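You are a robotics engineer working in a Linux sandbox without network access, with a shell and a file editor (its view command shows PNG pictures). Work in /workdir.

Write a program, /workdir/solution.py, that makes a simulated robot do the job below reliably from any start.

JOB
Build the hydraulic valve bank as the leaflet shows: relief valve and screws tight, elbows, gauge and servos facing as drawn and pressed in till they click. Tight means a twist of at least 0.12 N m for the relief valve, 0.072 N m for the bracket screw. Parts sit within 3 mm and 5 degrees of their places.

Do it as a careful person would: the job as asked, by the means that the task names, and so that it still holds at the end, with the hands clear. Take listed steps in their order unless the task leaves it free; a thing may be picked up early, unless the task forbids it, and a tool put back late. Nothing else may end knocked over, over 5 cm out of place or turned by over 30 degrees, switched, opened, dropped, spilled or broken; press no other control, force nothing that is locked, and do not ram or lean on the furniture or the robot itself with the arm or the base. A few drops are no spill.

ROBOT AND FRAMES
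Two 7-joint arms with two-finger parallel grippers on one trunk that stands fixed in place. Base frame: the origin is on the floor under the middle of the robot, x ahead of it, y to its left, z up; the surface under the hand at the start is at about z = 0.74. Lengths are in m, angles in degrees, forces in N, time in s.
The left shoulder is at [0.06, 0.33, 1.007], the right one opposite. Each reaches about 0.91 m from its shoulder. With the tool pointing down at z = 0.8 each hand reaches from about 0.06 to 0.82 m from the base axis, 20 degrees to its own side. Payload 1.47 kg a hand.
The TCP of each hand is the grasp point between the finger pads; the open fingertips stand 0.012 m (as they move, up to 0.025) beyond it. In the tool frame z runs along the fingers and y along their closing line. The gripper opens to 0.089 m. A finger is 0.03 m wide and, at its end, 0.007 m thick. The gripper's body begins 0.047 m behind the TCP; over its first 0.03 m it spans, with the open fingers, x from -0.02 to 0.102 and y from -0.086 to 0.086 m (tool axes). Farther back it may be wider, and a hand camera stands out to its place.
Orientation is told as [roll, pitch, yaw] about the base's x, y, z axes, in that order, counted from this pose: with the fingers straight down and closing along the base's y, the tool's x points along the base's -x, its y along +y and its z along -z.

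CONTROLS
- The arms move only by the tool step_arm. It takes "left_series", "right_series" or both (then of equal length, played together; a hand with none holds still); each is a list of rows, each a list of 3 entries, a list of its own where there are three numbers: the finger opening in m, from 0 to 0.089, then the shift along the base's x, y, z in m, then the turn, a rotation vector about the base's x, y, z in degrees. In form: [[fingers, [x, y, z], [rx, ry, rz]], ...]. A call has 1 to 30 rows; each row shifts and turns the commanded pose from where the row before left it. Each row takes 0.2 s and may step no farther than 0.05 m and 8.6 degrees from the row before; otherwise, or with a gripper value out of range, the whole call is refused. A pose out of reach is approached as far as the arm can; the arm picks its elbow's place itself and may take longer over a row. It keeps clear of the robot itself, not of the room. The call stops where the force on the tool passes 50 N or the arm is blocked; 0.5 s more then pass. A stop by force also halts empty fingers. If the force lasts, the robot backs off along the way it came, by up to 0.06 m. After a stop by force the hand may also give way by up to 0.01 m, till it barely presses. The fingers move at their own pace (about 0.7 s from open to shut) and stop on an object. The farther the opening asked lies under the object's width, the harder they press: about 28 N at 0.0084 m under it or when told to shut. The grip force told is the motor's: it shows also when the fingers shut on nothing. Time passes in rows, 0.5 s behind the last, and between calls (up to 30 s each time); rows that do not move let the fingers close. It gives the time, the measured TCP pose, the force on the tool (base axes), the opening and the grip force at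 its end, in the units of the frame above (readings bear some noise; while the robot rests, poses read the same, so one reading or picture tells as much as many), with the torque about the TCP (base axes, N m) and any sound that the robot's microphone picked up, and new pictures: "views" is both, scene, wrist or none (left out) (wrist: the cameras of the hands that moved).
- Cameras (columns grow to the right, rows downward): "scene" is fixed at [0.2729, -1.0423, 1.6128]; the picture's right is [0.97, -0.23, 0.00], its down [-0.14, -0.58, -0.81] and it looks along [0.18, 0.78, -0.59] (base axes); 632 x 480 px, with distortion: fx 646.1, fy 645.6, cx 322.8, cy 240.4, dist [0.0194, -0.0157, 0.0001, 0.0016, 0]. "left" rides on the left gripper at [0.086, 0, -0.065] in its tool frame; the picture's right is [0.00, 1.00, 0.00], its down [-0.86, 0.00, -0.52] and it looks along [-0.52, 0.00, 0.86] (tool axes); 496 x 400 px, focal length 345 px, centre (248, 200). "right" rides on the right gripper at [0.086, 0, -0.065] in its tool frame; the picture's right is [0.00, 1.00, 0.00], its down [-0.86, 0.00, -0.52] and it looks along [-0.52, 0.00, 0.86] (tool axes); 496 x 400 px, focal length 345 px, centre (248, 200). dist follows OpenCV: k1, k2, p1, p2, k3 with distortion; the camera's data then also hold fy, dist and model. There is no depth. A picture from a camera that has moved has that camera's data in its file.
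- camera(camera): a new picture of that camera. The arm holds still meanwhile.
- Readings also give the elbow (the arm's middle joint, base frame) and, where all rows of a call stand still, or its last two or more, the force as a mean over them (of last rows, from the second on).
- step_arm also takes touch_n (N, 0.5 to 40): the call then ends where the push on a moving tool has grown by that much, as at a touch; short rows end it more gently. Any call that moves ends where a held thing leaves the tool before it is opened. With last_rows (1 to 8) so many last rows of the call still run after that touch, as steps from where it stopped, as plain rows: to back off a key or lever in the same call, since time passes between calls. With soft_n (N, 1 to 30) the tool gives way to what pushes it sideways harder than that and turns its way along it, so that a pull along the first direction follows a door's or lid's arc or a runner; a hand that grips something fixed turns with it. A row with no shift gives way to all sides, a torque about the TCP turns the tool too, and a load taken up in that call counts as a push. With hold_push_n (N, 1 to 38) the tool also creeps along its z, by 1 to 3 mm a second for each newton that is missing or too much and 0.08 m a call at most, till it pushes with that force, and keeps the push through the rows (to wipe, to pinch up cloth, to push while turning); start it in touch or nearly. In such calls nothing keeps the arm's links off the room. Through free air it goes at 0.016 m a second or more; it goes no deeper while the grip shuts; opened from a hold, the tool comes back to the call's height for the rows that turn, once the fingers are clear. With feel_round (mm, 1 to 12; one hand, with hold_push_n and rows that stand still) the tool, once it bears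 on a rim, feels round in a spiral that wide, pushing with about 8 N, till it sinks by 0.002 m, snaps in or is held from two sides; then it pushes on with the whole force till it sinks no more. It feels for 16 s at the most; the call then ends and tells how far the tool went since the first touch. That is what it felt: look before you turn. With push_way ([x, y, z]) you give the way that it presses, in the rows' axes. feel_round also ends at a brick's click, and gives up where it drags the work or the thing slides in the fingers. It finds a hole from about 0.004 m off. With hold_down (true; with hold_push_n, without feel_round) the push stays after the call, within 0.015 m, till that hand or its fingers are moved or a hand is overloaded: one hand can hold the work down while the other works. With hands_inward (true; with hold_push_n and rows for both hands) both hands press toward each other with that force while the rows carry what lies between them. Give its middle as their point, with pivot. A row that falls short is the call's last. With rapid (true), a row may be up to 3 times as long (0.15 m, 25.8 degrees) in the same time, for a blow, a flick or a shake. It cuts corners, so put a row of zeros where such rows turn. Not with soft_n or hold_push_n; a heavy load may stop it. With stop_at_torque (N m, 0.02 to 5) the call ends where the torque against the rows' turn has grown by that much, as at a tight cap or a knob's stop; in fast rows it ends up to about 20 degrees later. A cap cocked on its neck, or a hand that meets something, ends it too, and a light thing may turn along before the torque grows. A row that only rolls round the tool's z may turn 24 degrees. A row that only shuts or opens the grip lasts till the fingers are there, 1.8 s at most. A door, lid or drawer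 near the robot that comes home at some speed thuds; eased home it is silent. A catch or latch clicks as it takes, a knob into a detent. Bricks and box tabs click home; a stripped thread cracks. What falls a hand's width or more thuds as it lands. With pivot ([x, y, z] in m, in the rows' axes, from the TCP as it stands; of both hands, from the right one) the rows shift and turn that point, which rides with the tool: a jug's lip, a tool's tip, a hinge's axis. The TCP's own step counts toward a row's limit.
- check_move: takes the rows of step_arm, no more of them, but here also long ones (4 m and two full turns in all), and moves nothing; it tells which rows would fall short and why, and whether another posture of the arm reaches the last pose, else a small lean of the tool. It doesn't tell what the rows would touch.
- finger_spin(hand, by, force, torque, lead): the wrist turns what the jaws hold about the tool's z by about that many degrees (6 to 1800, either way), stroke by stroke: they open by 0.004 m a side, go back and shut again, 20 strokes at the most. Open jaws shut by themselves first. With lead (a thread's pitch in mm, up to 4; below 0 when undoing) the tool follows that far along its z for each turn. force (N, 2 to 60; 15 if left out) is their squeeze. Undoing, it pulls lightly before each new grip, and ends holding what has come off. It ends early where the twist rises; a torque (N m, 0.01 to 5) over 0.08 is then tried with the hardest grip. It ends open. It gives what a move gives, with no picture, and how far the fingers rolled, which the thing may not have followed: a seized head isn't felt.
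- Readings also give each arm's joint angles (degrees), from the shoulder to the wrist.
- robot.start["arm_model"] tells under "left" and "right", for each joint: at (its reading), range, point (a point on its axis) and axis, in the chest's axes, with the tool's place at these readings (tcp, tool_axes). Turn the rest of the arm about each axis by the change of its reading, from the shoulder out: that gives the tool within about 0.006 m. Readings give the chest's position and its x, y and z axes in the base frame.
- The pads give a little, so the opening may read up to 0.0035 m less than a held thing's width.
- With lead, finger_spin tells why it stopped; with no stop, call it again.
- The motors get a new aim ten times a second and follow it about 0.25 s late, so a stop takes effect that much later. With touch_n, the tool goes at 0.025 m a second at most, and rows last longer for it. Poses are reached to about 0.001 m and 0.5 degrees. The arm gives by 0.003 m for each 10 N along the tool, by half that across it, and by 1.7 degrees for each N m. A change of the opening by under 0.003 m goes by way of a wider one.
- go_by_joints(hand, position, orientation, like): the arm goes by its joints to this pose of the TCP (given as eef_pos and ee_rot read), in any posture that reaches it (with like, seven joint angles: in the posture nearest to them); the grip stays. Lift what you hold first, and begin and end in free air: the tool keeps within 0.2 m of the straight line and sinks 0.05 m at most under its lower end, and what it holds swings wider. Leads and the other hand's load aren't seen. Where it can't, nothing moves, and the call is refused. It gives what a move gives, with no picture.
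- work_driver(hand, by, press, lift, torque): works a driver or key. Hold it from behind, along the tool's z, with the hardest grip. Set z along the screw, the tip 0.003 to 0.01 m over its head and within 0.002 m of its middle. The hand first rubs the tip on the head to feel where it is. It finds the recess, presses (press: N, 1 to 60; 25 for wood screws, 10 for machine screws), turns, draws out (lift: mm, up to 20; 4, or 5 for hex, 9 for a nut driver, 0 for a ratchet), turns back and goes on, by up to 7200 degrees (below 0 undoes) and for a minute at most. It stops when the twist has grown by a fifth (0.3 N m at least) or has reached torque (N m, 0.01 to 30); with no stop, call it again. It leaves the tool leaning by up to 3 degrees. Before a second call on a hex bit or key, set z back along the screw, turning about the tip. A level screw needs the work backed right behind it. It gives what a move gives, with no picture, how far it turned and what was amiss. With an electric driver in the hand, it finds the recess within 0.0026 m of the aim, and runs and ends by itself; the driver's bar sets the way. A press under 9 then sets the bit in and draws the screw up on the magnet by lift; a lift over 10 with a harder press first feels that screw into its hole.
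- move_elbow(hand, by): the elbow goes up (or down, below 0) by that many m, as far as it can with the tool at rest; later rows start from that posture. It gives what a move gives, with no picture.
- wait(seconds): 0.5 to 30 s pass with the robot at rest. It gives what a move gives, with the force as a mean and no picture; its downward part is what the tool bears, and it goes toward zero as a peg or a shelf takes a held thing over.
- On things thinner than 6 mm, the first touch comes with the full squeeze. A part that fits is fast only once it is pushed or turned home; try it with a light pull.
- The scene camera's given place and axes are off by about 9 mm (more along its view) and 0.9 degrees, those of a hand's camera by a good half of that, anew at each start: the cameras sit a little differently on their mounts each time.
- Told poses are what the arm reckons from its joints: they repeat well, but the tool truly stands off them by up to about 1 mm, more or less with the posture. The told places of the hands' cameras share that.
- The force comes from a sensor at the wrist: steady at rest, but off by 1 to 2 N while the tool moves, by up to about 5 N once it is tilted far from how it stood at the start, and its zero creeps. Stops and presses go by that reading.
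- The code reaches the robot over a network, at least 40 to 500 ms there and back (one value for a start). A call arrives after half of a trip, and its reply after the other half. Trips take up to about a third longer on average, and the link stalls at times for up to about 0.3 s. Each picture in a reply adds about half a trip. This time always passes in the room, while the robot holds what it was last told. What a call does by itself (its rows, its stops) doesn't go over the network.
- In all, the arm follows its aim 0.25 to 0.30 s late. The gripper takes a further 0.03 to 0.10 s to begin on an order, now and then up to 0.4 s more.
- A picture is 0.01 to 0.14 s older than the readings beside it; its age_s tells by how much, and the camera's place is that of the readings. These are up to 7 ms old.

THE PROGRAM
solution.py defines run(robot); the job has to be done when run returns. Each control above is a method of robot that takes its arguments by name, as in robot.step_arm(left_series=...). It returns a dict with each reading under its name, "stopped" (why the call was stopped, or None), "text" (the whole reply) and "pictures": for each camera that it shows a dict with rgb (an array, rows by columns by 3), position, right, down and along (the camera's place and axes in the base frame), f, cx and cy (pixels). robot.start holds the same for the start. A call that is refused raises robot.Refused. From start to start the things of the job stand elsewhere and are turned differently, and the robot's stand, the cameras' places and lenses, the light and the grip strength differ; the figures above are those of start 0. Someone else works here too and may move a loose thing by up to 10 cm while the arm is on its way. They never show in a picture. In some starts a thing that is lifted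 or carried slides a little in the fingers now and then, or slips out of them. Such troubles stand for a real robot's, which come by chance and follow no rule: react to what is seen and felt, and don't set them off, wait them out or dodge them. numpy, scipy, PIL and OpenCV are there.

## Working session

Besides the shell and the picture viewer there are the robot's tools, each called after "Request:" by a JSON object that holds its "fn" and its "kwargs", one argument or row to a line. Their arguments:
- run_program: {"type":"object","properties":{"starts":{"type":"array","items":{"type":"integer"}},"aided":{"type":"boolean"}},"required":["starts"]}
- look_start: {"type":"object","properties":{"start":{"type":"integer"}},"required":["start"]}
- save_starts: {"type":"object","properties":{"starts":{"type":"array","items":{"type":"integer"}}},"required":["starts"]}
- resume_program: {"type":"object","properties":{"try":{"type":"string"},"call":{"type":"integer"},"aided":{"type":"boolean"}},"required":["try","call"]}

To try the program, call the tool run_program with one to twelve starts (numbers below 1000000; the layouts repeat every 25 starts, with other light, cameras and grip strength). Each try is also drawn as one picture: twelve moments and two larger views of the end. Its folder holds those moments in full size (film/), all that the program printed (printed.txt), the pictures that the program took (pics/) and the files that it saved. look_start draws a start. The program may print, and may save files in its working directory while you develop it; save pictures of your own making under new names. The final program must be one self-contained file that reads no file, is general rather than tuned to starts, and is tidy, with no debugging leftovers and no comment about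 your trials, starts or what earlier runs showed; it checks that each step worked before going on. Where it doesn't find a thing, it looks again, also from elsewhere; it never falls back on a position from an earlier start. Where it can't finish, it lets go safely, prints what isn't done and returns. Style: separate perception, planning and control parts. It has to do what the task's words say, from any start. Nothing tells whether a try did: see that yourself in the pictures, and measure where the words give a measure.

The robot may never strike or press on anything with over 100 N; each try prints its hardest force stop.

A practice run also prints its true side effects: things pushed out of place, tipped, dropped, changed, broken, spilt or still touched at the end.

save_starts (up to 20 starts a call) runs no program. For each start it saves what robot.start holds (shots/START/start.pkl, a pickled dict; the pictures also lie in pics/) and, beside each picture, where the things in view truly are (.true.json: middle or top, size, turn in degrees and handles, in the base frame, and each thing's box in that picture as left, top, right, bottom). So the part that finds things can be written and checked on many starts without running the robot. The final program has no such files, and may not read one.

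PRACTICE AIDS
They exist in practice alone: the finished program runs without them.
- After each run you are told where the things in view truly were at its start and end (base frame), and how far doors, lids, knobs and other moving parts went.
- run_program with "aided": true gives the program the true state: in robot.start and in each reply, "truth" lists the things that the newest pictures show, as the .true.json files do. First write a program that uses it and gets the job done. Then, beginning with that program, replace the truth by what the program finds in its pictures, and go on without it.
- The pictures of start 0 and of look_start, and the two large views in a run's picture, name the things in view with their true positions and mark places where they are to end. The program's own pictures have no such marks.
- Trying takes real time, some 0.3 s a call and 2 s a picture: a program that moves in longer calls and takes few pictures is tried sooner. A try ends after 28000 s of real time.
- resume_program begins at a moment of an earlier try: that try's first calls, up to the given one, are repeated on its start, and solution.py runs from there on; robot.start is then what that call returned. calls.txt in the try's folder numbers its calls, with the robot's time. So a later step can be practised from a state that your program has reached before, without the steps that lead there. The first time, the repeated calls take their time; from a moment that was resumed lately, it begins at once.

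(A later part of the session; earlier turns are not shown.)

```bash
cd /workdir && cat src/d_search.py
```

```text
PLAN_CELL = 2 * MM
PLAN = np.moveaxis(np.mgrid[-0.1:1.1:PLAN_CELL, -0.9:0.8:PLAN_CELL], 0, -1)
FLAT = (3, 3, 0.4, 0.5, 0.5, 10)
LEANING = (4, 4, 4, 20, 20, 20)
LEAST_MERIT = 0.42
RACK_HEIGHT = 23 * MM
TALLEST = 0.23


@dataclass(eq=False)
class Thing:
    kind: Kind
    pose: np.ndarray
    merit: float = 0.0    # how well the pictures bear the pose out, 1 at best,
    support: float = 0.0  # and that weighed by how much of them it explains
    sure: bool = False    # it has been seen from close by
    failures: int = 0

    @property
    def middle(self):
        return apply(self.pose, self.kind.shape.middle)


def plan_cells(points, cell=PLAN_CELL):
    """Where points are on the plan of the bench, as pixels of a map."""
    return ((points[..., :2] - PLAN[0, 0] + (PLAN_CELL - cell) / 2) / cell)[..., ::-1]


def on_plan(view, image, height):
    """An image (0 to 1) laid onto the plan at a height over the bench, and where the view reaches."""
    steps = np.array([Y * PLAN_CELL, X * PLAN_CELL, np.r_[PLAN[0, 0], TABLE + height] - view.eye])
    lens = np.array([[view.focal, 0, view.centre[0]], [0, view.focal, view.centre[1]], [0, 0, 1]])
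    depth = (TABLE + height - view.eye[2]) / np.minimum(view.falls, -1e-3)
    reached = (depth > 0) & (depth < view.free)
    layers = np.dstack([image * reached, reached]).astype(np.float32)
    return cv2.warpPerspective(layers, lens @ (steps @ view.axes).T, PLAN.shape[1::-1], flags=cv2.WARP_INVERSE_MAP | cv2.INTER_LINEAR)


def votes(views, image_of, height):
    """For each cell of the plan, the mean of what the views show there at a height, and how many reach it."""
    total = sum(on_plan(view, image_of(view), height) for view in views)
    return total[..., 0] / np.maximum(total[..., 1], 1), total[..., 1]


def blurred(plan, radius):
    return cv2.GaussianBlur(plan, (0, 0), radius / PLAN_CELL)


def bench_outline(views):
    """The corners of the bench top, as cells of the plan."""
    yellow = votes(views, lambda view: (view.shown == BENCH) & (view.colour[..., 1] - view.colour[..., 0] > -0.05), 0)[0]
    top = cv2.morphologyEx(np.uint8(blurred(yellow, 4 * MM) > 0.55), cv2.MORPH_OPEN, np.ones((9, 9)))
    _, patches, sizes, _ = cv2.connectedComponentsWithStats(top)
    return cv2.convexHull(cv2.findNonZero(np.uint8(patches == 1 + sizes[1:, cv2.CC_STAT_AREA].argmax())))[:, 0]


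def filled(outline):
    return cv2.fillConvexPoly(np.zeros(PLAN.shape[:2], np.uint8), cv2.convexHull(np.int32(outline)), 1)


def furniture_heights(views, outline, unknown):
    """How high racks, the leaflet and other things stand over each cell. Small ones count as `unknown` high."""
    def footprint(colours, height):
        taken = votes(views, lambda view: np.isin(view.shown, colours), height)[0]
        clear = votes(views, lambda view: view.shown == BENCH, height)[0]
        return cv2.morphologyEx(np.uint8(taken > 2.5 * clear + 0.05) & on_bench, cv2.MORPH_OPEN, np.ones((3, 3)))

    origin = plan_cells(np.zeros(3))
    on_bench = cv2.erode(filled(np.vstack([outline, origin + 4 * (outline - origin)])), np.ones((7, 7)))
    heights = np.float32(RACK_HEIGHT * (footprint([WOOD], 12 * MM) | footprint([WOOD], 20 * MM)))
    foreign = cv2.morphologyEx(footprint(range(BRASS, GREY), 6 * MM), cv2.MORPH_OPEN, np.ones((5, 5)))
    for contour in cv2.findContours(foreign, cv2.RETR_EXTERNAL, cv2.CHAIN_APPROX_SIMPLE)[0]:
        corners = PLAN[tuple(cv2.approxPolyDP(cv2.convexHull(contour), 2, True)[:, 0, ::-1].T)]
        sides = np.roll(corners, -1, 0) - corners
        inward = unit(sides[:, ::-1] * [1, -1])
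        front = np.argmax(norm(sides) * (inward * unit(corners)).sum(1))
        if norm(sides[front]) > 0.15:
            behind = filled(plan_cells(np.vstack([corners, corners + 0.3 * inward[front]])))
            heights = np.maximum(heights, behind * np.clip((PLAN - corners[front]) @ inward[front] * 2.2 + 0.015, 0, 0.33))
        else:
            heights = np.maximum(heights, filled(contour[:, 0]) * unknown)
    return np.float32(heights)


def resting(kind, ups, step, floor=0):
    """Poses of a thing that lies with these directions up, its mark over the origin."""
    turns = np.vstack([turn(Z, np.arange(0, 1 if kind.round and not any(up[:2]) else 360, step))
                       @ Rotation.align_vectors([Z], [unit(np.array(up, float))])[0].as_matrix() for up in ups])
    places = -turns @ np.multiply(kind.mark[:3], MM)
    places[:, 2] = TABLE + floor * MM - (turns[:, 2] @ kind.shape.corners.T).min(1)
    return pose(turns, places)


def all_round(kind):
    """Directions all round a thing, some 30 degrees apart."""
    return [turn(Z, yaw) @ turn(Y, pitch) @ Z for pitch in range(0, 181, 30)
            for yaw in np.linspace(0, 360, 1 if kind.round else 1 + int(11 * np.sin(np.radians(pitch))), endpoint=False)]


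def best_views(views, point, most=4):
    """The nearest views of a point; all by one camera, where that has two."""
    seeing = sorted((view for view in views if view.sees(point + 12 * MM * np.array([X, -X, Y, -Y])).sum() > 2),
                    key=lambda view: norm(view.eye - point))
    for view in seeing:
        same = [other for other in seeing if other.camera is view.camera]
        if len(same) > 1:
            return same[:most]
    return seeing[:most]


def weigh(kind, where, views, apart=True):
    """A thing at this pose, with its merit in the views. One that lies `apart` has bench round it."""
    shape = kind.shape
    score, area = np.sum([view.match(shape, where, grain=32) for view in views], 0)[:, 0]
    offsets, sharpness = np.hstack([view.edge_offsets(shape, where, 0)[2:] for view in views])
    if not (area and len(offsets)):
        return Thing(kind, where)
    merit = 0.5 + 0.5 * score / (SUREST * (area + 0.03 * len(views) * (shape.radius / MM) ** 2))
    merit *= min(1, 0.25 + 0.5 * np.mean(sharpness * np.exp(-(offsets / 1.5) ** 2)))
    if apart:
        around = np.concatenate([view.surroundings(shape, where) for view in views] + [[BENCH]])
        own = np.isin(around, (DARK, PALE) if kind.colour == GREY else kind.colour)
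        merit *= np.clip(0.5 + np.isin(around, (BENCH, WOOD, MIRROR)).mean(), 0, 1) * max(0, 1 - 2.5 * own.mean())
    return Thing(kind, where, merit, merit * max(score, 0) ** 0.5)


def fit_at(kind, spot, views, floors):
    """The pose that explains the views best, of a thing whose mark is near a spot."""
    def best(poses, rises, keep, play):
        across = np.linspace(-1, 1, 7) * np.clip(0.9 * kind.mark[3], 6, 18)
        shifts = np.array(list(itertools.product(across, across, rises))) * MM
        found = search(kind.shape, shifted(poses, spot * [1, 1, 0]), views, shifts, keep)
        return max((weigh(kind, refine(kind.shape, where, views, play), views) for where in found), key=support_of)

    step = np.clip(0.35 / kind.shape.radius, 5, 20)
    thing = max((best(np.vstack([resting(kind, [up], step, floor) for floor in floors]), (0,), 1 + 2 // len(kind.rests), FLAT)
                 for up in kind.rests), key=support_of)
    if len(views) < 2 or len(kind.rests) < 2 or kind is SCREW or thing.merit < 0.15:
        return thing
    leaning = weigh(kind, refine(kind.shape, thing.pose, views, LEANING), views)
    if leaning.merit < 0.68:
        leaning = max(leaning, best(resting(kind, all_round(kind), 30), (0, 5, 10), 8, LEANING), key=support_of)
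    if leaning.support < 1.06 * thing.support:
        return thing
    sunk = max(0, TABLE - apply(leaning.pose, kind.shape.corners)[:, 2].min())
    return weigh(kind, refine(kind.shape, shifted(leaning.pose, sunk * Z), views, (3, 3, 0.3, 2, 2, 5), reaches=(4, 0, 0)), views)


def support_of(thing):
    return thing.support


def find(kind, count, views, area, floors=()):
    """Up to so many things of a kind, the surest first. `area` weighs the plan's cells; what is found is painted out."""
    radius, found, fits = kind.mark[3] * MM, [], []
    height = apply(resting(kind, kind.rests[:1], 360, kind.floors[0])[0], np.multiply(kind.mark[:3], MM))[2] - TABLE
    share = votes(views, lambda view: view.chance(kind.colour), height)[0]
    strength = (blurred(share, 0.6 * radius) - 1.5 * blurred(share, radius + 12 * MM) * (kind is not PLATE)) * area
    peaks = (strength == cv2.dilate(strength, np.ones((7, 7)))) & (strength > 0.03)
    for spot in PLAN[peaks][np.argsort(-strength[peaks])][:count + 4]:
        spot = np.r_[spot, TABLE + height]
        near = [view for view in views if view.sees(spot)] if kind is STAND else best_views(views, spot)
        if near and all(norm(spot - other.middle) > 8 * MM for other in fits):
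            fits.append(fit_at(kind, spot, near, kind.floors + floors))
            fits[-1].merit *= lookup(area, plan_cells(spot))
    for thing in sorted(fits, key=lambda fit: -fit.merit):
        if thing.merit > LEAST_MERIT and len(found) < count and all(norm(thing.middle - other.middle) > 9 * MM for other in found):
            found.append(kind is GAUGE and read_dial(thing, views) or thing)
            for view in views:
                view.paint_out(kind.shape, thing.pose)
    return found


def follow(thing, views, play, reach=(6, 6), axes=np.eye(3)):
    """A thing found again near where it was, within `reach` mm along the first two of `axes`."""
    shifts = np.array(list(itertools.product(*np.outer(reach, np.linspace(-MM, MM, 9)), [0]))) @ axes.T
    starts = [thing.pose] + search(thing.kind.shape, [thing.pose], views, shifts, 1)
    fits = [weigh(thing.kind, refine(thing.kind.shape, where, views, play, axes), views, apart=False) for where in starts]
    found = fits[1] if fits[1].merit > fits[0].merit + 0.02 else fits[0]
    if thing.kind.round:
        found.pose[:3, :3] = pointed(thing.pose[:3, :3], found.pose[:3, 2])
    return found


def read_dial(gauge, views):
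    """The gauge with its pose turned about its axis as the needle shows, or None where no view has the dial."""
    def darkness(points):
        return -sample(grey, view.project(apply(gauge.pose, (points + 19.1 * Z) * MM))[0])

    angles = np.arange(0, 360, 1.0)
    ring = turn(Z, angles) @ X
    seeing = [view for view in views if angle_between(view.eye - gauge.middle, gauge.pose[:3, 2]) < 62
              and view.sees(apply(gauge.pose, (10 * ring + 19.1 * Z) * MM)).all()]
    if not seeing:
        return None
    view = min(seeing, key=lambda other: norm(other.eye - gauge.middle))
    grey, patch = view.rgb.mean(2), np.mgrid[-4:4:0.05, -4:4:0.05, 0:1].reshape(3, 160, 160).T
    hub = patch.reshape(-1, 3)[cv2.GaussianBlur(darkness(patch), (0, 0), 12).argmax()]
    dark = darkness(hub + ring[:, None] * np.linspace(4, 10, 13)[:, None])
    dark = np.sort(dark - np.median(dark), 1)[:, :11].mean(1)
    weight = np.clip(dark - 0.4 * dark.max(), 0, None) * (abs(wrap(angles - angles[dark.argmax()])) < 15)
    return Thing(GAUGE, gauge.pose @ pose(turn(Z, heading(weight @ ring) - NEEDLE)), gauge.merit, gauge.support)


def find_held(part, view):
    """The pose of a part between the fingers, in the tool's frame: as it was, unless it has plainly slid down or tipped."""
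    closing = view.tool[:3, 1]
    side = unit(np.cross(closing, Z))
    axes = np.transpose([side, np.cross(closing, side), closing])
    before = weigh(part.kind, view.tool @ part.pose, [view], apart=False)
    found = follow(before, [view], (0.2, 0.7, 0.25, 0.7, 0.7, 1), (1, 8), axes)
    moved = norm(apply(found.pose, part.kind.shape.corners) - apply(before.pose, part.kind.shape.corners)).max()
    return inverse(view.tool) @ found.pose if moved > 2.5 * MM and found.merit > max(LEAST_MERIT, before.merit + 0.1) else part.pose


def find_seated(kind, seat_pose, views):
    """A part standing in its seat, at whatever height and turn."""
    turns = np.zeros(1) if kind.round else np.arange(0, 360, 180 if kind in (SERVO, PLATE) else 10)
    start, = search(kind.shape, seat_pose @ pose(turn(Z, turns)), views, np.outer(np.arange(0, 9, 1.5) * MM, Z), 1)
    return weigh(kind, refine(kind.shape, start, views, (0.5, 0.5, 3, 0.3, 0.3, 6)), views, apart=False)


class Workbench:
    """What is known of the bench: its furniture, the loose parts, and the block with what is fitted to it."""

    def __init__(self):
        self.outline = self.stand = self.block = None
        self.furniture = np.full(PLAN.shape[:2], TALLEST, np.float32)
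        self.loose = []
        self.fitted = []

    def missing(self, kind):
        wanted = sum(seat.kind is kind and seat not in self.fitted for seat in SEATS)
        return wanted - sum(thing.kind is kind for thing in self.loose)

    def seat_pose(self, seat):
        return pose(pointed(self.block.pose[:3, :3]), apply(self.block.pose, np.multiply(seat.place, MM)))

    def fit(self, seat):
        """Notes that a seat is finished. Its part belongs to the block from now on."""
        self.fitted.append(seat)
        part = [solid.moved(pose(position=np.multiply(seat.place, MM))) for solid in seat.kind.shape.solids]
        self.block.kind = replace(BLOCK, shape=Shape(self.block.kind.shape.solids + part))

    def area(self):
        """How likely each cell is to hold a part."""
        area = np.float32(cv2.dilate(filled(self.outline), np.ones((7, 7))))
        if self.block:
            area *= np.clip(1.9 - 2 * norm(PLAN - self.block.middle[:2]), 0.5, 1)
        return area

    def cleared(self, views, spared=None):
        """Copies of the views in which the known things hide what is behind them and count for nothing."""
        views = [view.behind(self.stand.kind.shape, self.stand.pose) if self.stand else view for view in views]
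        views = [view.copy() for view in views]
        for thing, view in itertools.product([self.block] + self.loose, views):
            if thing and thing is not spared:
                view.paint_out(thing.kind.shape, thing.pose)
        return views

    def survey(self, views):
        """Takes in the whole bench anew."""
        kind = self.block.kind if self.block else BLOCK
        self.outline, self.loose, self.block, self.stand = bench_outline(views), [], None, None
        self.block, = find(kind, 1, self.cleared(views), self.area()) or [None]
        self.stand, = find(STAND, 1, self.cleared(views), self.area()) or [None]
        views = self.cleared(views)
        for kind in PARTS:
            self.loose += find(kind, self.missing(kind), views, self.area()) if self.missing(kind) else []
        for thing in filter(None, self.loose + [self.block]):
            thing.sure = thing is self.block or (thing.kind in (SPOOL, COUPLING, RELIEF) and thing.pose[2, 2] > 0.995)
        self.furniture = furniture_heights(views, self.outline, 0.06 if self.stand else TALLEST)
        for plate in (thing for thing in self.loose if thing.kind is PLATE):
            hollow = filled(plan_cells(apply(plate.pose, box((-41, 41), (-42, 42), (0, 1), WOOD).corners))) > 0
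            self.furniture[hollow & (abs(self.furniture - RACK_HEIGHT) < MM)] = 5 * MM

    def search(self, kind, views):
        """Looks for the missing parts of a kind, also on top of the racks and of the block."""
        floors = (BLOCK_TOP,) + (BLOCK_TOP + PLATE_TOP,) * any(seat.kind is PLATE for seat in self.fitted)
        found = find(kind, self.missing(kind), self.cleared(views), self.area(), floors)
        self.loose += found
        return found

    def follow_block(self, views):
        """Finds the block again near where it was, and tells whether it is there."""
        level = pose(turn(Z, heading(self.block.pose[:3, 0])), np.r_[self.block.pose[:2, 3], TABLE + BLOCK_TOP * MM])
        found = follow(Thing(self.block.kind, level), views, (3, 3, 1.5, 0.7, 0.7, 3), (8, 8))
        self.block.sure = found.merit > 0.55
        if self.block.sure:
            self.block.pose = found.pose
        return self.block.sure

    def find_block(self, views):
        """Looks for the block after it has moved, and tells whether it is found."""
        for found in find(self.block.kind, 1, self.cleared(views, self.block), self.area()):
            self.block.pose, self.block.sure = found.pose, True
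        return self.block.sure

    def heights(self, spared=None):
        """The height of all that stands on the bench, on a plan with cells of 1 mm."""
        heights = cv2.resize(self.furniture, None, fx=2, fy=2, interpolation=cv2.INTER_NEAREST) + TABLE
        things = [thing for thing in [self.block, self.stand] + self.loose if thing and thing is not spared]
        solids = [apply(thing.pose, solid.corners) for thing in things for solid in thing.kind.shape.solids]
        tops = np.zeros_like(heights)
        for corners in sorted(solids, key=lambda points: points[:, 2].max()):
            cv2.fillConvexPoly(tops, cv2.convexHull(np.int32(plan_cells(corners, MM) * 16)), corners[:, 2].max(), shift=4)
        return np.maximum(heights, tops)
```

```bash
cd /workdir && cat dev/debug.py; cat dev/resume.py; cat dev/lg.sh; cat dev/sum.sh; cat tmp/x.py; cat dev/lab.py; cat dev/show.py
```

```text
# ---------------------------------------------------------------- debug hooks
import pickle, time, traceback, sys
np.set_printoptions(precision=1,suppress=True,linewidth=200)
LOG=open('log.txt','w'); T0=[0.0]; DEPTH=[0]; TRUTH={}; NCALL=[0]; VIEWS=[]; FITS=[]; JOB=[None]; R0=time.time()
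NAMES={'valve block':'valve block','servo plate':'servo plate','servo':'valve servo','red elbow':'red elbow','blue elbow':'blue elbow','gauge':'pressure gauge','relief valve':'relief valve','spool':'valve spool','coupling':'shaft coupling','bracket screw':'bracket screw'}
def log(*a):
    print(f"{T0[0]:6.1f} #{NCALL[0]:<4}"+' '*DEPTH[0],*a,file=LOG); LOG.flush()
_print=print
def print(*a,**k):
    if 'file' not in k: log('PRINT',*a)
    if 'file' in k or not QUIET or str(a[0]).startswith(('Not done','The valve')): _print(*a,**k)
class Spy:
    def __init__(s,robot): s.r=robot; s.start=robot.start; s.Refused=robot.Refused
    def __getattr__(s,name):
        def call(**k):
            try: r=getattr(s.r,name)(**k)
            except s.Refused as e: log('REFUSED',name,str(e)[:200]); raise
            NCALL[0]+=1; T0[0]=r.get('time_s',T0[0])
            if r.get('truth') and name=='camera': TRUTH['now']=r['truth']
            side=k.get('hand') or ('left' if 'left_series' in k else 'right')
            extra=[l[:110] for l in r.get('text','').split('\n') if l and not l.startswith(('left','right','chest','time_s','truth'))]
            if name=='camera' and 'heard' in r.get('text',''): log(' . camera heard',r['text'].partition('heard')[2][:30])
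            if name!='camera' and (VERBOSE or extra or any(o in k for o in ('touch_n','torque','hold_push_n'))):
                opts={a:b for a,b in k.items() if a not in ('left_series','right_series','hand','position','orientation','like')}
                log(' .',name[:4],opts or '',np.array(r[side+'_eef_pos'])*1000,'f',np.array(r[side+'_force']),f"tz{r[side+'_wrist_torque'][2]} gap{r[side+'_finger_gap']*1000:.1f} g{r[side+'_gripper_force']} j7 {r[side+'_joint angles'][6]}",'|'.join(extra).replace('the force on the tool changed by as much as was asked','TOUCH'))
            return r
        return call
def err(t,where=None):
    where=t.pose if where is None else where
    c=apply(where,t.kind.shape.middle)
    tr=[x for x in TRUTH.get('now',[]) if x['name']==NAMES.get(t.kind.name)]
    s=f"{t.kind.name} m{t.merit:.2f} {where[:3,3]*1000} yaw{heading(where[:3,0]):.1f} up{np.round(where[2,:3]*100).astype(int)}"
    if tr and t.kind.name!='valve block':
        x=min(tr,key=lambda x:norm(c-x['centre'])); s+=f" e{(c-x['centre'])*1000} tyaw{x['yaw']} tilt{x['tilt']}"
    elif tr:
        x=tr[0]; s+=f" e{(apply(where,np.array([0,28.5,0])*MM)-x['centre'])[:2]*1000} tyaw{x['yaw']}"
    return s
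def show(v):
    if isinstance(v,Thing): return err(v)
    if isinstance(v,Seat): return v.name
    if isinstance(v,Kind): return v.name
    if isinstance(v,Stance): return f"{v.side} {v.tool[:3,3]*1000} tilt{angle_between(v.tool[:3,2],-Z):.0f} q{np.round(v.joints).astype(int)}"
    if isinstance(v,Hold): return f"hold w{v.width*1000:.0f} slant{angle_between(v.tool[:3,2],-Z):.0f} {inverse(v.tool)[:3,3]*1000}"+' ROUGH'*v.rough
    if isinstance(v,View): return f"v{v.n}"
    if isinstance(v,(list,tuple)): return '('+', '.join(show(x) for x in v)+')'
    if isinstance(v,(float,np.floating)): return f"{v:.4g}"
    if isinstance(v,np.ndarray) and v.shape==(4,4): return f"{v[:3,3]*1000} up{np.round(v[2,:3]*100).astype(int)}"
    return str(v)[:60]
def trace(cls,name,before=True,after=False):
    f=getattr(cls,name)
    def g(self,*a,**k):
        if before: log(name,*[show(x) for x in a])
        DEPTH[0]+=1; t=time.time()
        try: r=f(self,*a,**k)
        finally: DEPTH[0]-=1
        if after: log('=',name,show(r),f"[{time.time()-t:.0f}s]" if time.time()-t>3 else '')
        return r
    setattr(cls,name,g)
for n in 'survey examine look_for look_for_block pick lay_down insert check fasten fill park'.split(): trace(Job,n)
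trace(Job,'travel'); trace(Job,'find_placed',False,True); trace(Workbench,'search',False,True)
for n in 'grasp seating laying last_grip'.split(): trace(Planner,n,False,True)
_picture=Arm.picture
def picture(self):
    v=_picture(self); v.n=NCALL[0]
    VIEWS.append(dict(n=v.n,side=self.side,tool=v.tool,gap=v.gap,axes=v.told_axes,f=v.focal,c=v.centre,truth=TRUTH.get('now'),png=cv2.imencode('.png',v.rgb.astype(np.uint8))[1]))
    return v
Arm.picture=picture
def note_fit(tag,thing,views,where=None):
    FITS.append(dict(tag=tag,kind=thing.kind.name,pose=thing.pose if where is None else where,merit=thing.merit,views=[v.n for v in views],fitted=[s.name for s in JOB[0].bench.fitted]))
    log('~',tag,len(FITS)-1,show(views[:4]),err(thing,where))
_follow=follow
def follow(thing,views,*a,**k):
    r=_follow(thing,views,*a,**k); note_fit('follow',r,views); 
    d=inverse(thing.pose)@r.pose; log('     moved',(r.pose-thing.pose)[:3,3]*1000,np.degrees(rotvec(r.pose[:3,:3]@thing.pose[:3,:3].T))) if thing.kind.name!='valve block' else 0
    return r
_held=find_held
def find_held(part,view):
    r=_held(part,view); log('     HELD',('SLID' if r is not part.pose else 'kept'),err(Thing(part.kind,view.tool@r)).split('up')[1]); return r
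_seated=find_seated
def find_seated(kind,where,views):
    r=_seated(kind,where,views); note_fit('seated',r,views); log('     off',(inverse(where)@r.pose)[:3,3]*1000); return r
_fit_at=fit_at
def fit_at(kind,spot,views,floors):
    r=_fit_at(kind,spot,views,floors)
    if r.merit>0.3: note_fit('fit',r,views)
    return r
_stroke=Arm.stroke
def stroke(self,start,width,angle,push,step,twist):
    r=_stroke(self,start,width,angle,push,step,twist)
    if (r or step<10) and 'truth' in self.robot.start:
        self.robot.camera(camera=self.side); log('  STROKE',twist,r,[(t['name'][:7],t['yaw'],t['centre'][2]) for t in TRUTH['now'] if t['name'] in ('valve block','bracket screw' if width<.015 else 'relief valve')])
    return r
Arm.stroke=stroke
_init=Job.__init__
def init(self,robot): _init(self,robot); JOB[0]=self
Job.__init__=init
_run=run
QUIET=True; VERBOSE=False
# ---- checkpoints
import io, zlib, base64
STATES={}; RESUME=None
SHARED={f'k{i}':k for i,k in enumerate(PARTS+(BLOCK,STAND))}|{f's{i}':s for i,s in enumerate(SEATS)}
CLASSES={c.__name__:c for c in (Thing,Hold,Camera,Workbench,Arm,Chain,Kind,Shape,Solid,Job)}
class Pk(pickle.Pickler):
    def persistent_id(s,o):
        if isinstance(o,Spy): return 'robot'
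        if isinstance(o,Kind) and o.name=='valve block': return 'k9'
        if isinstance(o,type) and o.__name__ in CLASSES: return 'c'+o.__name__
        if isinstance(o,(Kind,Seat)): return next(n for n,x in SHARED.items() if x is o)
def freeze(job):
    b=io.BytesIO(); Pk(b,2).dump(job); return zlib.compress(b.getvalue())
def thaw(data,robot):
    class Un(pickle.Unpickler):
        def persistent_load(s,n): return robot if n=='robot' else CLASSES[n[1:]] if n[0]=='c' else SHARED[n]
    job=Un(io.BytesIO(zlib.decompress(data))).load(); done,job.bench.fitted=job.bench.fitted,[]
    for seat in done: job.bench.fit(seat)
    job.__dict__.setdefault('setbacks',0)
    return job
_step=Job.step
def step(self,seat):
    try: STATES[NCALL[0]]=freeze(self)
    except Exception as e: log('nofreeze',repr(e)[:100])
    _step(self,seat)
Job.step=step
def run(robot):
    spy=Spy(robot)
    try:
        if RESUME:
            NCALL[0]=RESUME[0]; job=JOB[0]=thaw(base64.b85decode(RESUME[1]),spy)
            try: resumed(job)
            finally: job.leave()
        else: _run(spy)
    except Exception: log(traceback.format_exc()); _print(traceback.format_exc()[-600:])
    finally:
        j=JOB[0]; log('END real',time.time()-R0,'cpu',time.process_time())
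        pickle.dump(dict(views=VIEWS,fits=FITS,states=STATES,cams={s:(a.camera.mount,a.camera.bench) for s,a in j.arms.items()},outline=j.bench.outline,furniture=j.bench.furniture),open('log.pkl','wb'))
UNTIL=16
def resumed(job):
    while len(job.bench.fitted)<UNTIL and job.fill(next_seat(job.bench)): pass
# python dev/resume.py 025_7 CALL [extra lines]  -> builds solution.py resuming at the last checkpoint <= CALL
import sys,pickle,base64,subprocess
D=pickle.load(open(f"/workdir/runs/{sys.argv[1].replace('_','_start')}/log.pkl",'rb'))['states']
n=max(k for k in D if k<=int(sys.argv[2])); print('resume at call',n)
open('/workdir/tmp/state.py','w').write(f"RESUME=({n},{base64.b85encode(D[n])!r})\n")
subprocess.run([sys.executable,'/workdir/dev/build.py','/workdir/tmp/state.py']+sys.argv[3:])
# usage: lg.sh run_start from to [grep -v pattern]
grep -v "~ fit" runs/${1/_/_start}/log.txt | awk -v a=$2 -v b=$3 '{n=substr($2,2)+0; if (n>=a && n<=b) print}' | grep -v -E "${4:-XXXX}" | sed -E 's/ +/ /g; s/\[ /[/g; s/stop_at_torque/sat/; s/\{.touch_n.: ([0-9.]+)\}/t\1/; s/ \(left hand\)| \(right hand\)//; s/the twist at the wrist rose to the torque asked for/TWIST/; s/; the commanded.*//; s/; the comm?a?n?d?e?d?$//' | cut -c1-${W:-170}
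# usage: sum.sh RUN [starts]  - mishaps per start, repeated lines folded
r=$1; shift
for d in ${@:-$(ls -d runs/${r}_start* | sed 's/.*_start//')}; do echo "== $d $(grep END runs/${r}_start$d/log.txt | awk '{printf "t%d real%d cpu%d",$1,$5,$7}')"; grep -E "PRINT|Error|heard: (pop|thud|crack)" runs/${r}_start$d/log.txt | sed -E 's/ +/ /g; s/^ ?[0-9.]+ //; s/ \. .*heard/ heard/; s/PRINT //' | awk '{k=$0; sub(/^#[0-9]+ /,"",k); if(!(k in n)){o[++c]=k}; if(n[k]++<4)w[k]=w[k] $1} END{for(i=1;i<=c;i++) print "  " w[o[i]] (n[o[i]]>4?" x" n[o[i]]:""), substr(o[i],1,90)}'; done
def tru(arm,*names):
    arm.robot.camera(camera=arm.side); log('  TRUTH',[(t['name'][:9],t['yaw'],t['centre'][2],t['tilt']) for t in TRUTH['now'] if t['name'] in names])
def resumed(job):
    global VERBOSE
    seat=next_seat(job.bench); arm=job.arm
    sf=arm.set_fingers
    arm.set_fingers=lambda o: sf(o if o else 0.0095)
    def press_in(height,angle):
        global VERBOSE; VERBOSE=True
        T=lambda: tru(arm,'valve block','blue elbow')
        T(); arm.rise(3*MM); arm.roll(angle,8); T(); sf(0)
        for f in (4,6,8,10,14):
            log('press',f); arm.rise(-10*MM,MM,touch_n=f)
            if arm.clicked: break
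        T(); log('pull')
        for i in range(7): arm.rise(1.2*MM)
        T(); arm.rise(-14*MM,MM,touch_n=14); T()
        raise KeyboardInterrupt
    arm.press_in=press_in
    try:
        for i in range(3): job.step(seat)
    except KeyboardInterrupt: pass
    job.leave=lambda: None
import pickle,glob,time,sys,json,os
sys.path.insert(0,'/workdir/dev')
from util import montage
from tr import things as true_things
for f in sorted(glob.glob('/workdir/src/[a-z]_*.py')): exec(compile(open(f).read(),f,'exec'))
np.set_printoptions(precision=2,suppress=True,linewidth=170)
STARTS=[0,4,8,11,12,13,14,15,16,17,19,20,23,24]
def rawlog(s):
    L=pickle.load(open(glob.glob(f'/workdir/runs/02[12]_start{s}/log.pkl')[0],'rb'))
    for l in L: l['pic']['rgb']=cv2.imdecode(l['pic']['rgb'],1)
    return L
def load7():
    L=pickle.load(open('/workdir/runs/007_start7/log.pkl','rb')); cams={h:Camera() for h in ('left','right')}
    V=[View(cams[l['hand']],l['pic'],pose(l['R'],l['p']),l['gap']) for l in L]
    cams['left'].calibrate(V[:4]); cams['right'].calibrate(V[33:37])
    return cams,V
def draw(view,items,zoom=1,crop=None,img=None):
    im=(view.rgb if img is None else img).astype(np.uint8)
    o=np.zeros(2)
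    if crop is not None:
        c,r=crop; u=view.project(np.asarray(c))[0]; o=np.round(u-r); im=cv2.warpAffine(im,np.float32([[1,0,-o[0]],[0,1,-o[1]]]),(2*r,2*r))
    im=cv2.resize(im,None,fx=zoom,fy=zoom,interpolation=cv2.INTER_CUBIC)
    for sh,w in items:
        p=view.edge_offsets(sh,w,0)[0]
        for u in (view.project(p)[0]-o+0.5)*zoom-0.5: cv2.circle(im,tuple(np.round(u*8).astype(int).tolist()),6,(0,255,255),-1,cv2.LINE_AA,3)
    return im
PAL=np.array([(200,180,130),(120,60,20),(255,220,0),(255,120,0),(255,0,0),(0,60,255),(170,0,220),(0,170,0),(20,20,20),(0,220,220),(128,128,128)],np.uint8)
def classes(v):
    im=PAL[v.shown]; im[v.free<FAR]//=3; return im

def survey(s):
    """calibrated cameras and (undeveloped) survey views, plus truth"""
    L=rawlog(s); cams={h:Camera() for h in ('left','right')}; V={h:[] for h in cams}; T=[]
    for h in cams:
        ls=[l for l in L if l['hand']==h]
        vs=[View(cams[h],l['pic'],l['tcp'],l['gap']) for l in ls]
        cams[h].calibrate(vs[:3])
        V[h]=[v for v,l in zip(vs,ls) if l['tag']=='survey']
        cams[h].learn_bench(V[h])
    for l in L:
        for t in l['truth'] or []:
            if not any(o['name']==t['name'] and np.allclose(o['centre'],t['centre'],atol=0.003) for o in T): T.append(t)
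    return cams,V,T

KINDS={k.name:k for k in PARTS+(BLOCK,STAND)}
class Run:
    def __init__(s,name):
        s.dir=glob.glob(f'/workdir/runs/{name}')[0]; s.D=pickle.load(open(s.dir+'/log.pkl','rb')); s.cams={}
        for h,(m,b) in s.D['cams'].items(): c=Camera(); c.mount,c.bench=m,b; s.cams[h]=c
        s.raw={v['n']:v for v in s.D['views']}; s.fits=s.D['fits']
    def view(s,n,develop=True):
        d=s.raw[n]; a=d['axes']
        v=View(s.cams[d['side']],dict(rgb=cv2.imdecode(d['png'],1),right=a[:,0],down=a[:,1],along=a[:,2],f=d['f'],cx=d['c'][0]+.5,cy=d['c'][1]+.5),d['tool'],d['gap']); v.n=n; v.truth=d['truth']; v.side=d['side']
        return v.develop() if develop else v
    def thing(s,i):
        f=s.fits[i]; k=KINDS[f['kind']]
        if k is BLOCK and f['fitted']:
            k=replace(BLOCK,shape=Shape(BLOCK.shape.solids+[so.moved(pose(position=np.multiply(se.place,MM))) for se in SEATS if se.name in f['fitted'] for so in se.kind.shape.solids]))
        return Thing(k,f['pose'],f['merit'])
    def show(s,i,cls=True,size=240,k=0):
        t=s.thing(i); v=s.view(s.fits[i]['views'][k]); r=int(min(250,max(30,1.7*t.kind.shape.radius*v.focal/v.project(t.middle)[1])))
        out=[draw(v,[(t.kind.shape,t.pose)],zoom=size/2/r,crop=(t.middle,r))]
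        if cls: out.append(draw(v,[],zoom=size/2/r,crop=(t.middle,r),img=classes(v)))
        out=[cv2.resize(o,(size,size)) for o in out]
        cv2.putText(out[0],f"{i} {t.merit:.2f}",(2,14),0,.5,(255,255,255),2); cv2.putText(out[0],f"{i} {t.merit:.2f}",(2,14),0,.5,(0,0,0),1)
        return out

def load_job(name,call):
    import io,zlib
    D=pickle.load(open(f"/workdir/runs/{name.replace('_','_start')}/log.pkl",'rb'))['states']; n=max(k for k in D if k<=call)
    SH={f'k{i}':k for i,k in enumerate(PARTS+(BLOCK,STAND))}|{f's{i}':s for i,s in enumerate(SEATS)}
    class Un(pickle.Unpickler):
        def persistent_load(s,n): return None if n=='robot' else globals()[n[1:]] if n[0]=='c' else SH[n]
    job=Un(io.BytesIO(zlib.decompress(D[n]))).load(); done,job.bench.fitted=job.bench.fitted,[]
    for seat in done: job.bench.fit(seat)
    job.__dict__.setdefault('setbacks',0)
    return job
exec(open('dev/lab.py').read())
ims=[]; cls=True; size=240; cols=6
for a in sys.argv[1:]:
    if a=='-n': cls=False
    elif a.startswith('-s'): size=int(a[2:]); cols=1440//size
    elif '_' in a: R=Run(a.replace('_','_start'))
    elif a[0]=='v': ims.append(cv2.resize(R.view(int(a[1:]),False).rgb.astype(np.uint8),(size,size)))
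    else: ims+=R.show(int(a),cls,size)
montage(ims,cols,'tmp/a.png')
```

```bash
cd /workdir && W=200 bash dev/lg.sh 030_7 440 500 "moved|travel" | head -70; cat runs/030_start7/calls.txt | sed -n 455,470p | cut -c1-150
```

```text
 851.7 #443 = search (bracket screw m0.70 [753.7 34.6 751.9] yaw11.4 up[0 0 100] e[-0.3 1.6 -0.1] tyaw10.0 tilt0) 
 851.7 #443 pick bracket screw m0.70 [753.7 34.6 751.9] yaw11.4 up[0 0 100] e[-0.3 1.6 -0.1] tyaw10.0 tilt0 bracket screw 1
 851.7 #443 = grasp (right [756.9 36.2 776.3] tilt20 q[28 68 0 49 0 43 2], hold w9 slant20 [-11.7 -0. 21.7]) 
 858.5 #446 ~ follow 164 (v446) bracket screw m0.65 [753.5 34. 751.9] yaw11.4 up[0 0 100] e[-0.5 1. -0.1] tyaw10.0 tilt0
 863.3 #447 . step t6 [757.3 35.6 793.2] f [-0.4 0.3 0. ] tz-0.02 gap16.4 g0.1 j7 0.8 
 866.0 #448 . step t4 [756.2 34.9 776.5] f [-0.3 0.5 -0.3] tz-0.03 gap16.4 g0.1 j7 0.8 
 867.0 #449 . step t4 [756.8 35.6 775.6] f [-0.2 0.7 -0.3] tz-0.03 gap16.4 g0.0 j7 0.9 
 870.1 #452 ~ follow 165 (v452) bracket screw m0.81 [753.5 34.1 795. ] yaw11.5 up[0 0 100] e[-1.5 1.1 -2. ] tyaw10.0 tilt1
 870.1 #452 HELD kept [1 0 100] e[-1.3 1.3 -0.1] tyaw10.0 tilt1
 870.1 #452 = seating (150, 0.0065) 
 870.1 #452 insert bracket screw 1 150 0.0065
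 873.5 #454 ~ follow 166 (v454) bracket screw m0.83 [586. 73.5 844.9] yaw21.0 up[0 0 100] e[-1. 1.4 -1.1] tyaw20.0 tilt1
 873.5 #454 HELD kept [0 0 100] e[-1. 1.4 -1.2] tyaw20.0 tilt1
 873.5 #454 ~ follow 167 (v454) valve block m0.88 [505.2 52.4 760.7] yaw-128.9 up[0 0 100] e[-1.6 1.5] tyaw-129.0
 876.8 #455 . step t4 [589.2 75.4 843. ] f [-0.3 0.2 -0.1] tz-0.02 gap8.8 g27.8 j7 2.5 
 876.8 #456 ~ follow 168 (v456) bracket screw m0.82 [586.3 73.3 819. ] yaw21.5 up[-1 0 100] e[-0.7 1.2 -1. ] tyaw20.0 tilt1
 876.8 #456 HELD kept [0 0 100] e[-0.8 1.2 -0.7] tyaw20.0 tilt1
 876.8 #456 ~ follow 169 (v456) valve block m0.85 [505.8 52.2 761. ] yaw-128.8 up[0 0 100] e[-1. 1.4] tyaw-129.0
 879.1 #457 . step t4 [590.1 74.6 837.6] f [-0.4 0.3 0. ] tz-0.03 gap8.8 g27.9 j7 3.1 
 879.1 #458 ~ follow 170 (v458) bracket screw m0.86 [587.2 72.5 813.6] yaw21.0 up[-1 0 100] e[-0.8 1.5 -1.4] tyaw20.0 tilt1
 879.1 #458 HELD kept [0 0 100] e[-0.8 1.5 -1.1] tyaw20.0 tilt1
 879.1 #458 ~ follow 171 (v458) valve block m0.85 [505.7 51.9 761. ] yaw-128.8 up[0 0 100] e[-1.1 1.1] tyaw-129.0
 881.3 #459 . step t4 [589.1 75.2 835.4] f [-0.5 0.3 0. ] tz-0.03 gap8.8 g28.2 j7 2.6 
 883.3 #460 . step t3 [589.5 75.1 827.4] f [-0.9 0.3 0.9] tz-0.04 gap8.8 g27.9 j7 3.2 
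 886.3 #462 check bracket screw 1
 886.3 #463 ~ follow 172 (v463) valve block m0.91 [505.8 52.2 760.8] yaw-128.9 up[0 0 100] e[-1. 1.3] tyaw-129.0
 886.3 #463 ~ seated 173 (v463) bracket screw m0.68 [586.8 73. 800.9] yaw-129.0 up[0 0 100] e[-0.2 1. -2.1] tyaw19.0 tilt0
 886.3 #463 off [-0. -0.1 3.5]
 886.3 #463 = find_placed 0.143 
 886.3 #463 fasten bracket screw 1 -200
 886.3 #463 = last_grip (right [586.8 73. 822.7] tilt0 q[37 47 0 72 0 61 -44], hold w9 slant0 [0. 0. 25.3], -200) 
 889.7 #465 ~ follow 174 (v465) valve block m0.91 [505.3 52.1 760.7] yaw-128.9 up[0 0 100] e[-1.5 1.2] tyaw-129.0
 889.7 #465 ~ seated 175 (v465) bracket screw m0.59 [586.3 72.9 801.1] yaw-129.1 up[0 0 100] e[-0.7 0.9 -1.9] tyaw19.0 tilt0
 889.7 #465 off [-0. 0.1 3.6]
 889.7 #465 = find_placed 0.2282 
 892.9 #466 . step t6 [586.3 72.3 838.9] f [0.4 0.4 0. ] tz0.0 gap15.6 g0.0 j7 -42.6 
 895.6 #467 . step t4 [586.8 73.9 824.2] f [0.8 1.2 1.9] tz0.01 gap15.6 g0.1 j7 -43.3 
 896.7 #468 . step t4 [586.8 73.6 824.2] f [0.6 1.5 4.5] tz0.01 gap15.6 g0.1 j7 -43.3 
 901.1 #471 . step {'sat': 0.0425} [586.8 73.1 823.9] f [0.6 1.5 1.6] tz0.01 gap8.8 g28.2 j7 8.0 stopped in row 5: the torque grew by the amount asked
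 905.3 #475 STROKE 0.0425 True [('valve b', -129.0, 0.767), ('bracket', -36.0, 0.799)]
 914.1 #478 . step {'sat': 0.085} [587. 73.4 823.7] f [1.5 1. 1.4] tz-0.05 gap8.8 g27.8 j7 6.4 stopped in row 19: the torque grew by the amount asked
 918.0 #482 STROKE 0.085 True [('valve b', -129.0, 0.767), ('bracket', -86.0, 0.799)]
 920.2 #483 check bracket screw 1
 920.2 #484 ~ follow 176 (v484) valve block m0.91 [505.4 51.8 761.6] yaw-128.8 up[0 0 100] e[-0.4 1. ] tyaw-129.0
 920.2 #484 ~ seated 177 (v484) bracket screw m0.57 [586.4 72.7 801.9] yaw-129.3 up[0 0 100] e[-0.6 0.7 -1.1] tyaw-86.0 tilt0
 920.2 #484 off [0. -0.1 3.8]
 920.2 #484 = find_placed 0.5156 
 920.2 #484 fasten bracket screw 1 -200
 920.2 #484 = last_grip (right [586.4 72.7 823.5] tilt0 q[37 47 0 72 0 61 -43], hold w9 slant0 [0. 0. 25.3], -200) 
 922.8 #486 ~ follow 178 (v486) valve block m0.92 [505.4 51.8 761. ] yaw-128.7 up[0 0 100] e[-0.3 1. ] tyaw-129.0
 922.8 #486 ~ seated 179 (v486) bracket screw m0.59 [586.4 72.6 801.2] yaw-129.0 up[0 0 100] e[-0.6 0.6 -1.8] tyaw-86.0 tilt0
 922.8 #486 off [0.1 -0. 3.6]
 922.8 #486 = find_placed 0.242 
 926.1 #487 . step t6 [587.1 72.5 838.4] f [0.5 0.5 0.2] tz0.0 gap15.6 g0.0 j7 -42.4 
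 928.6 #488 . step t4 [586.5 72.7 824.1] f [0.5 0.6 0. ] tz0.0 gap15.6 g0.0 j7 -42.3 
 929.7 #489 . step t4 [586.6 72.8 824.1] f [0.7 0.7 1.7] tz-0.01 gap15.6 g0.1 j7 -42.7 
 933.5 #492 . step {'sat': 0.0425} [586.4 73. 823.9] f [0.6 0.4 2.2] tz0.0 gap8.8 g27.6 j7 -39.1 stopped in row 2: the torque grew by the amount asked
 937.2 #496 STROKE 0.0425 True [('valve b', -129.0, 0.767), ('bracket', -89.0, 0.799)]
455 876.8 s step_arm
456 877.2 s camera
457 879.1 s step_arm
458 879.5 s camera
459 881.3 s step_arm
460 883.3 s step_arm
461 884.7 s step_arm
462 886.3 s step_arm
463 886.8 s camera
464 889.7 s go_by_joints
465 890.1 s camera
466 892.9 s step_arm
467 895.6 s step_arm
468 896.7 s step_arm
469 898.2 s step_arm
470 899.4 s step_arm
```

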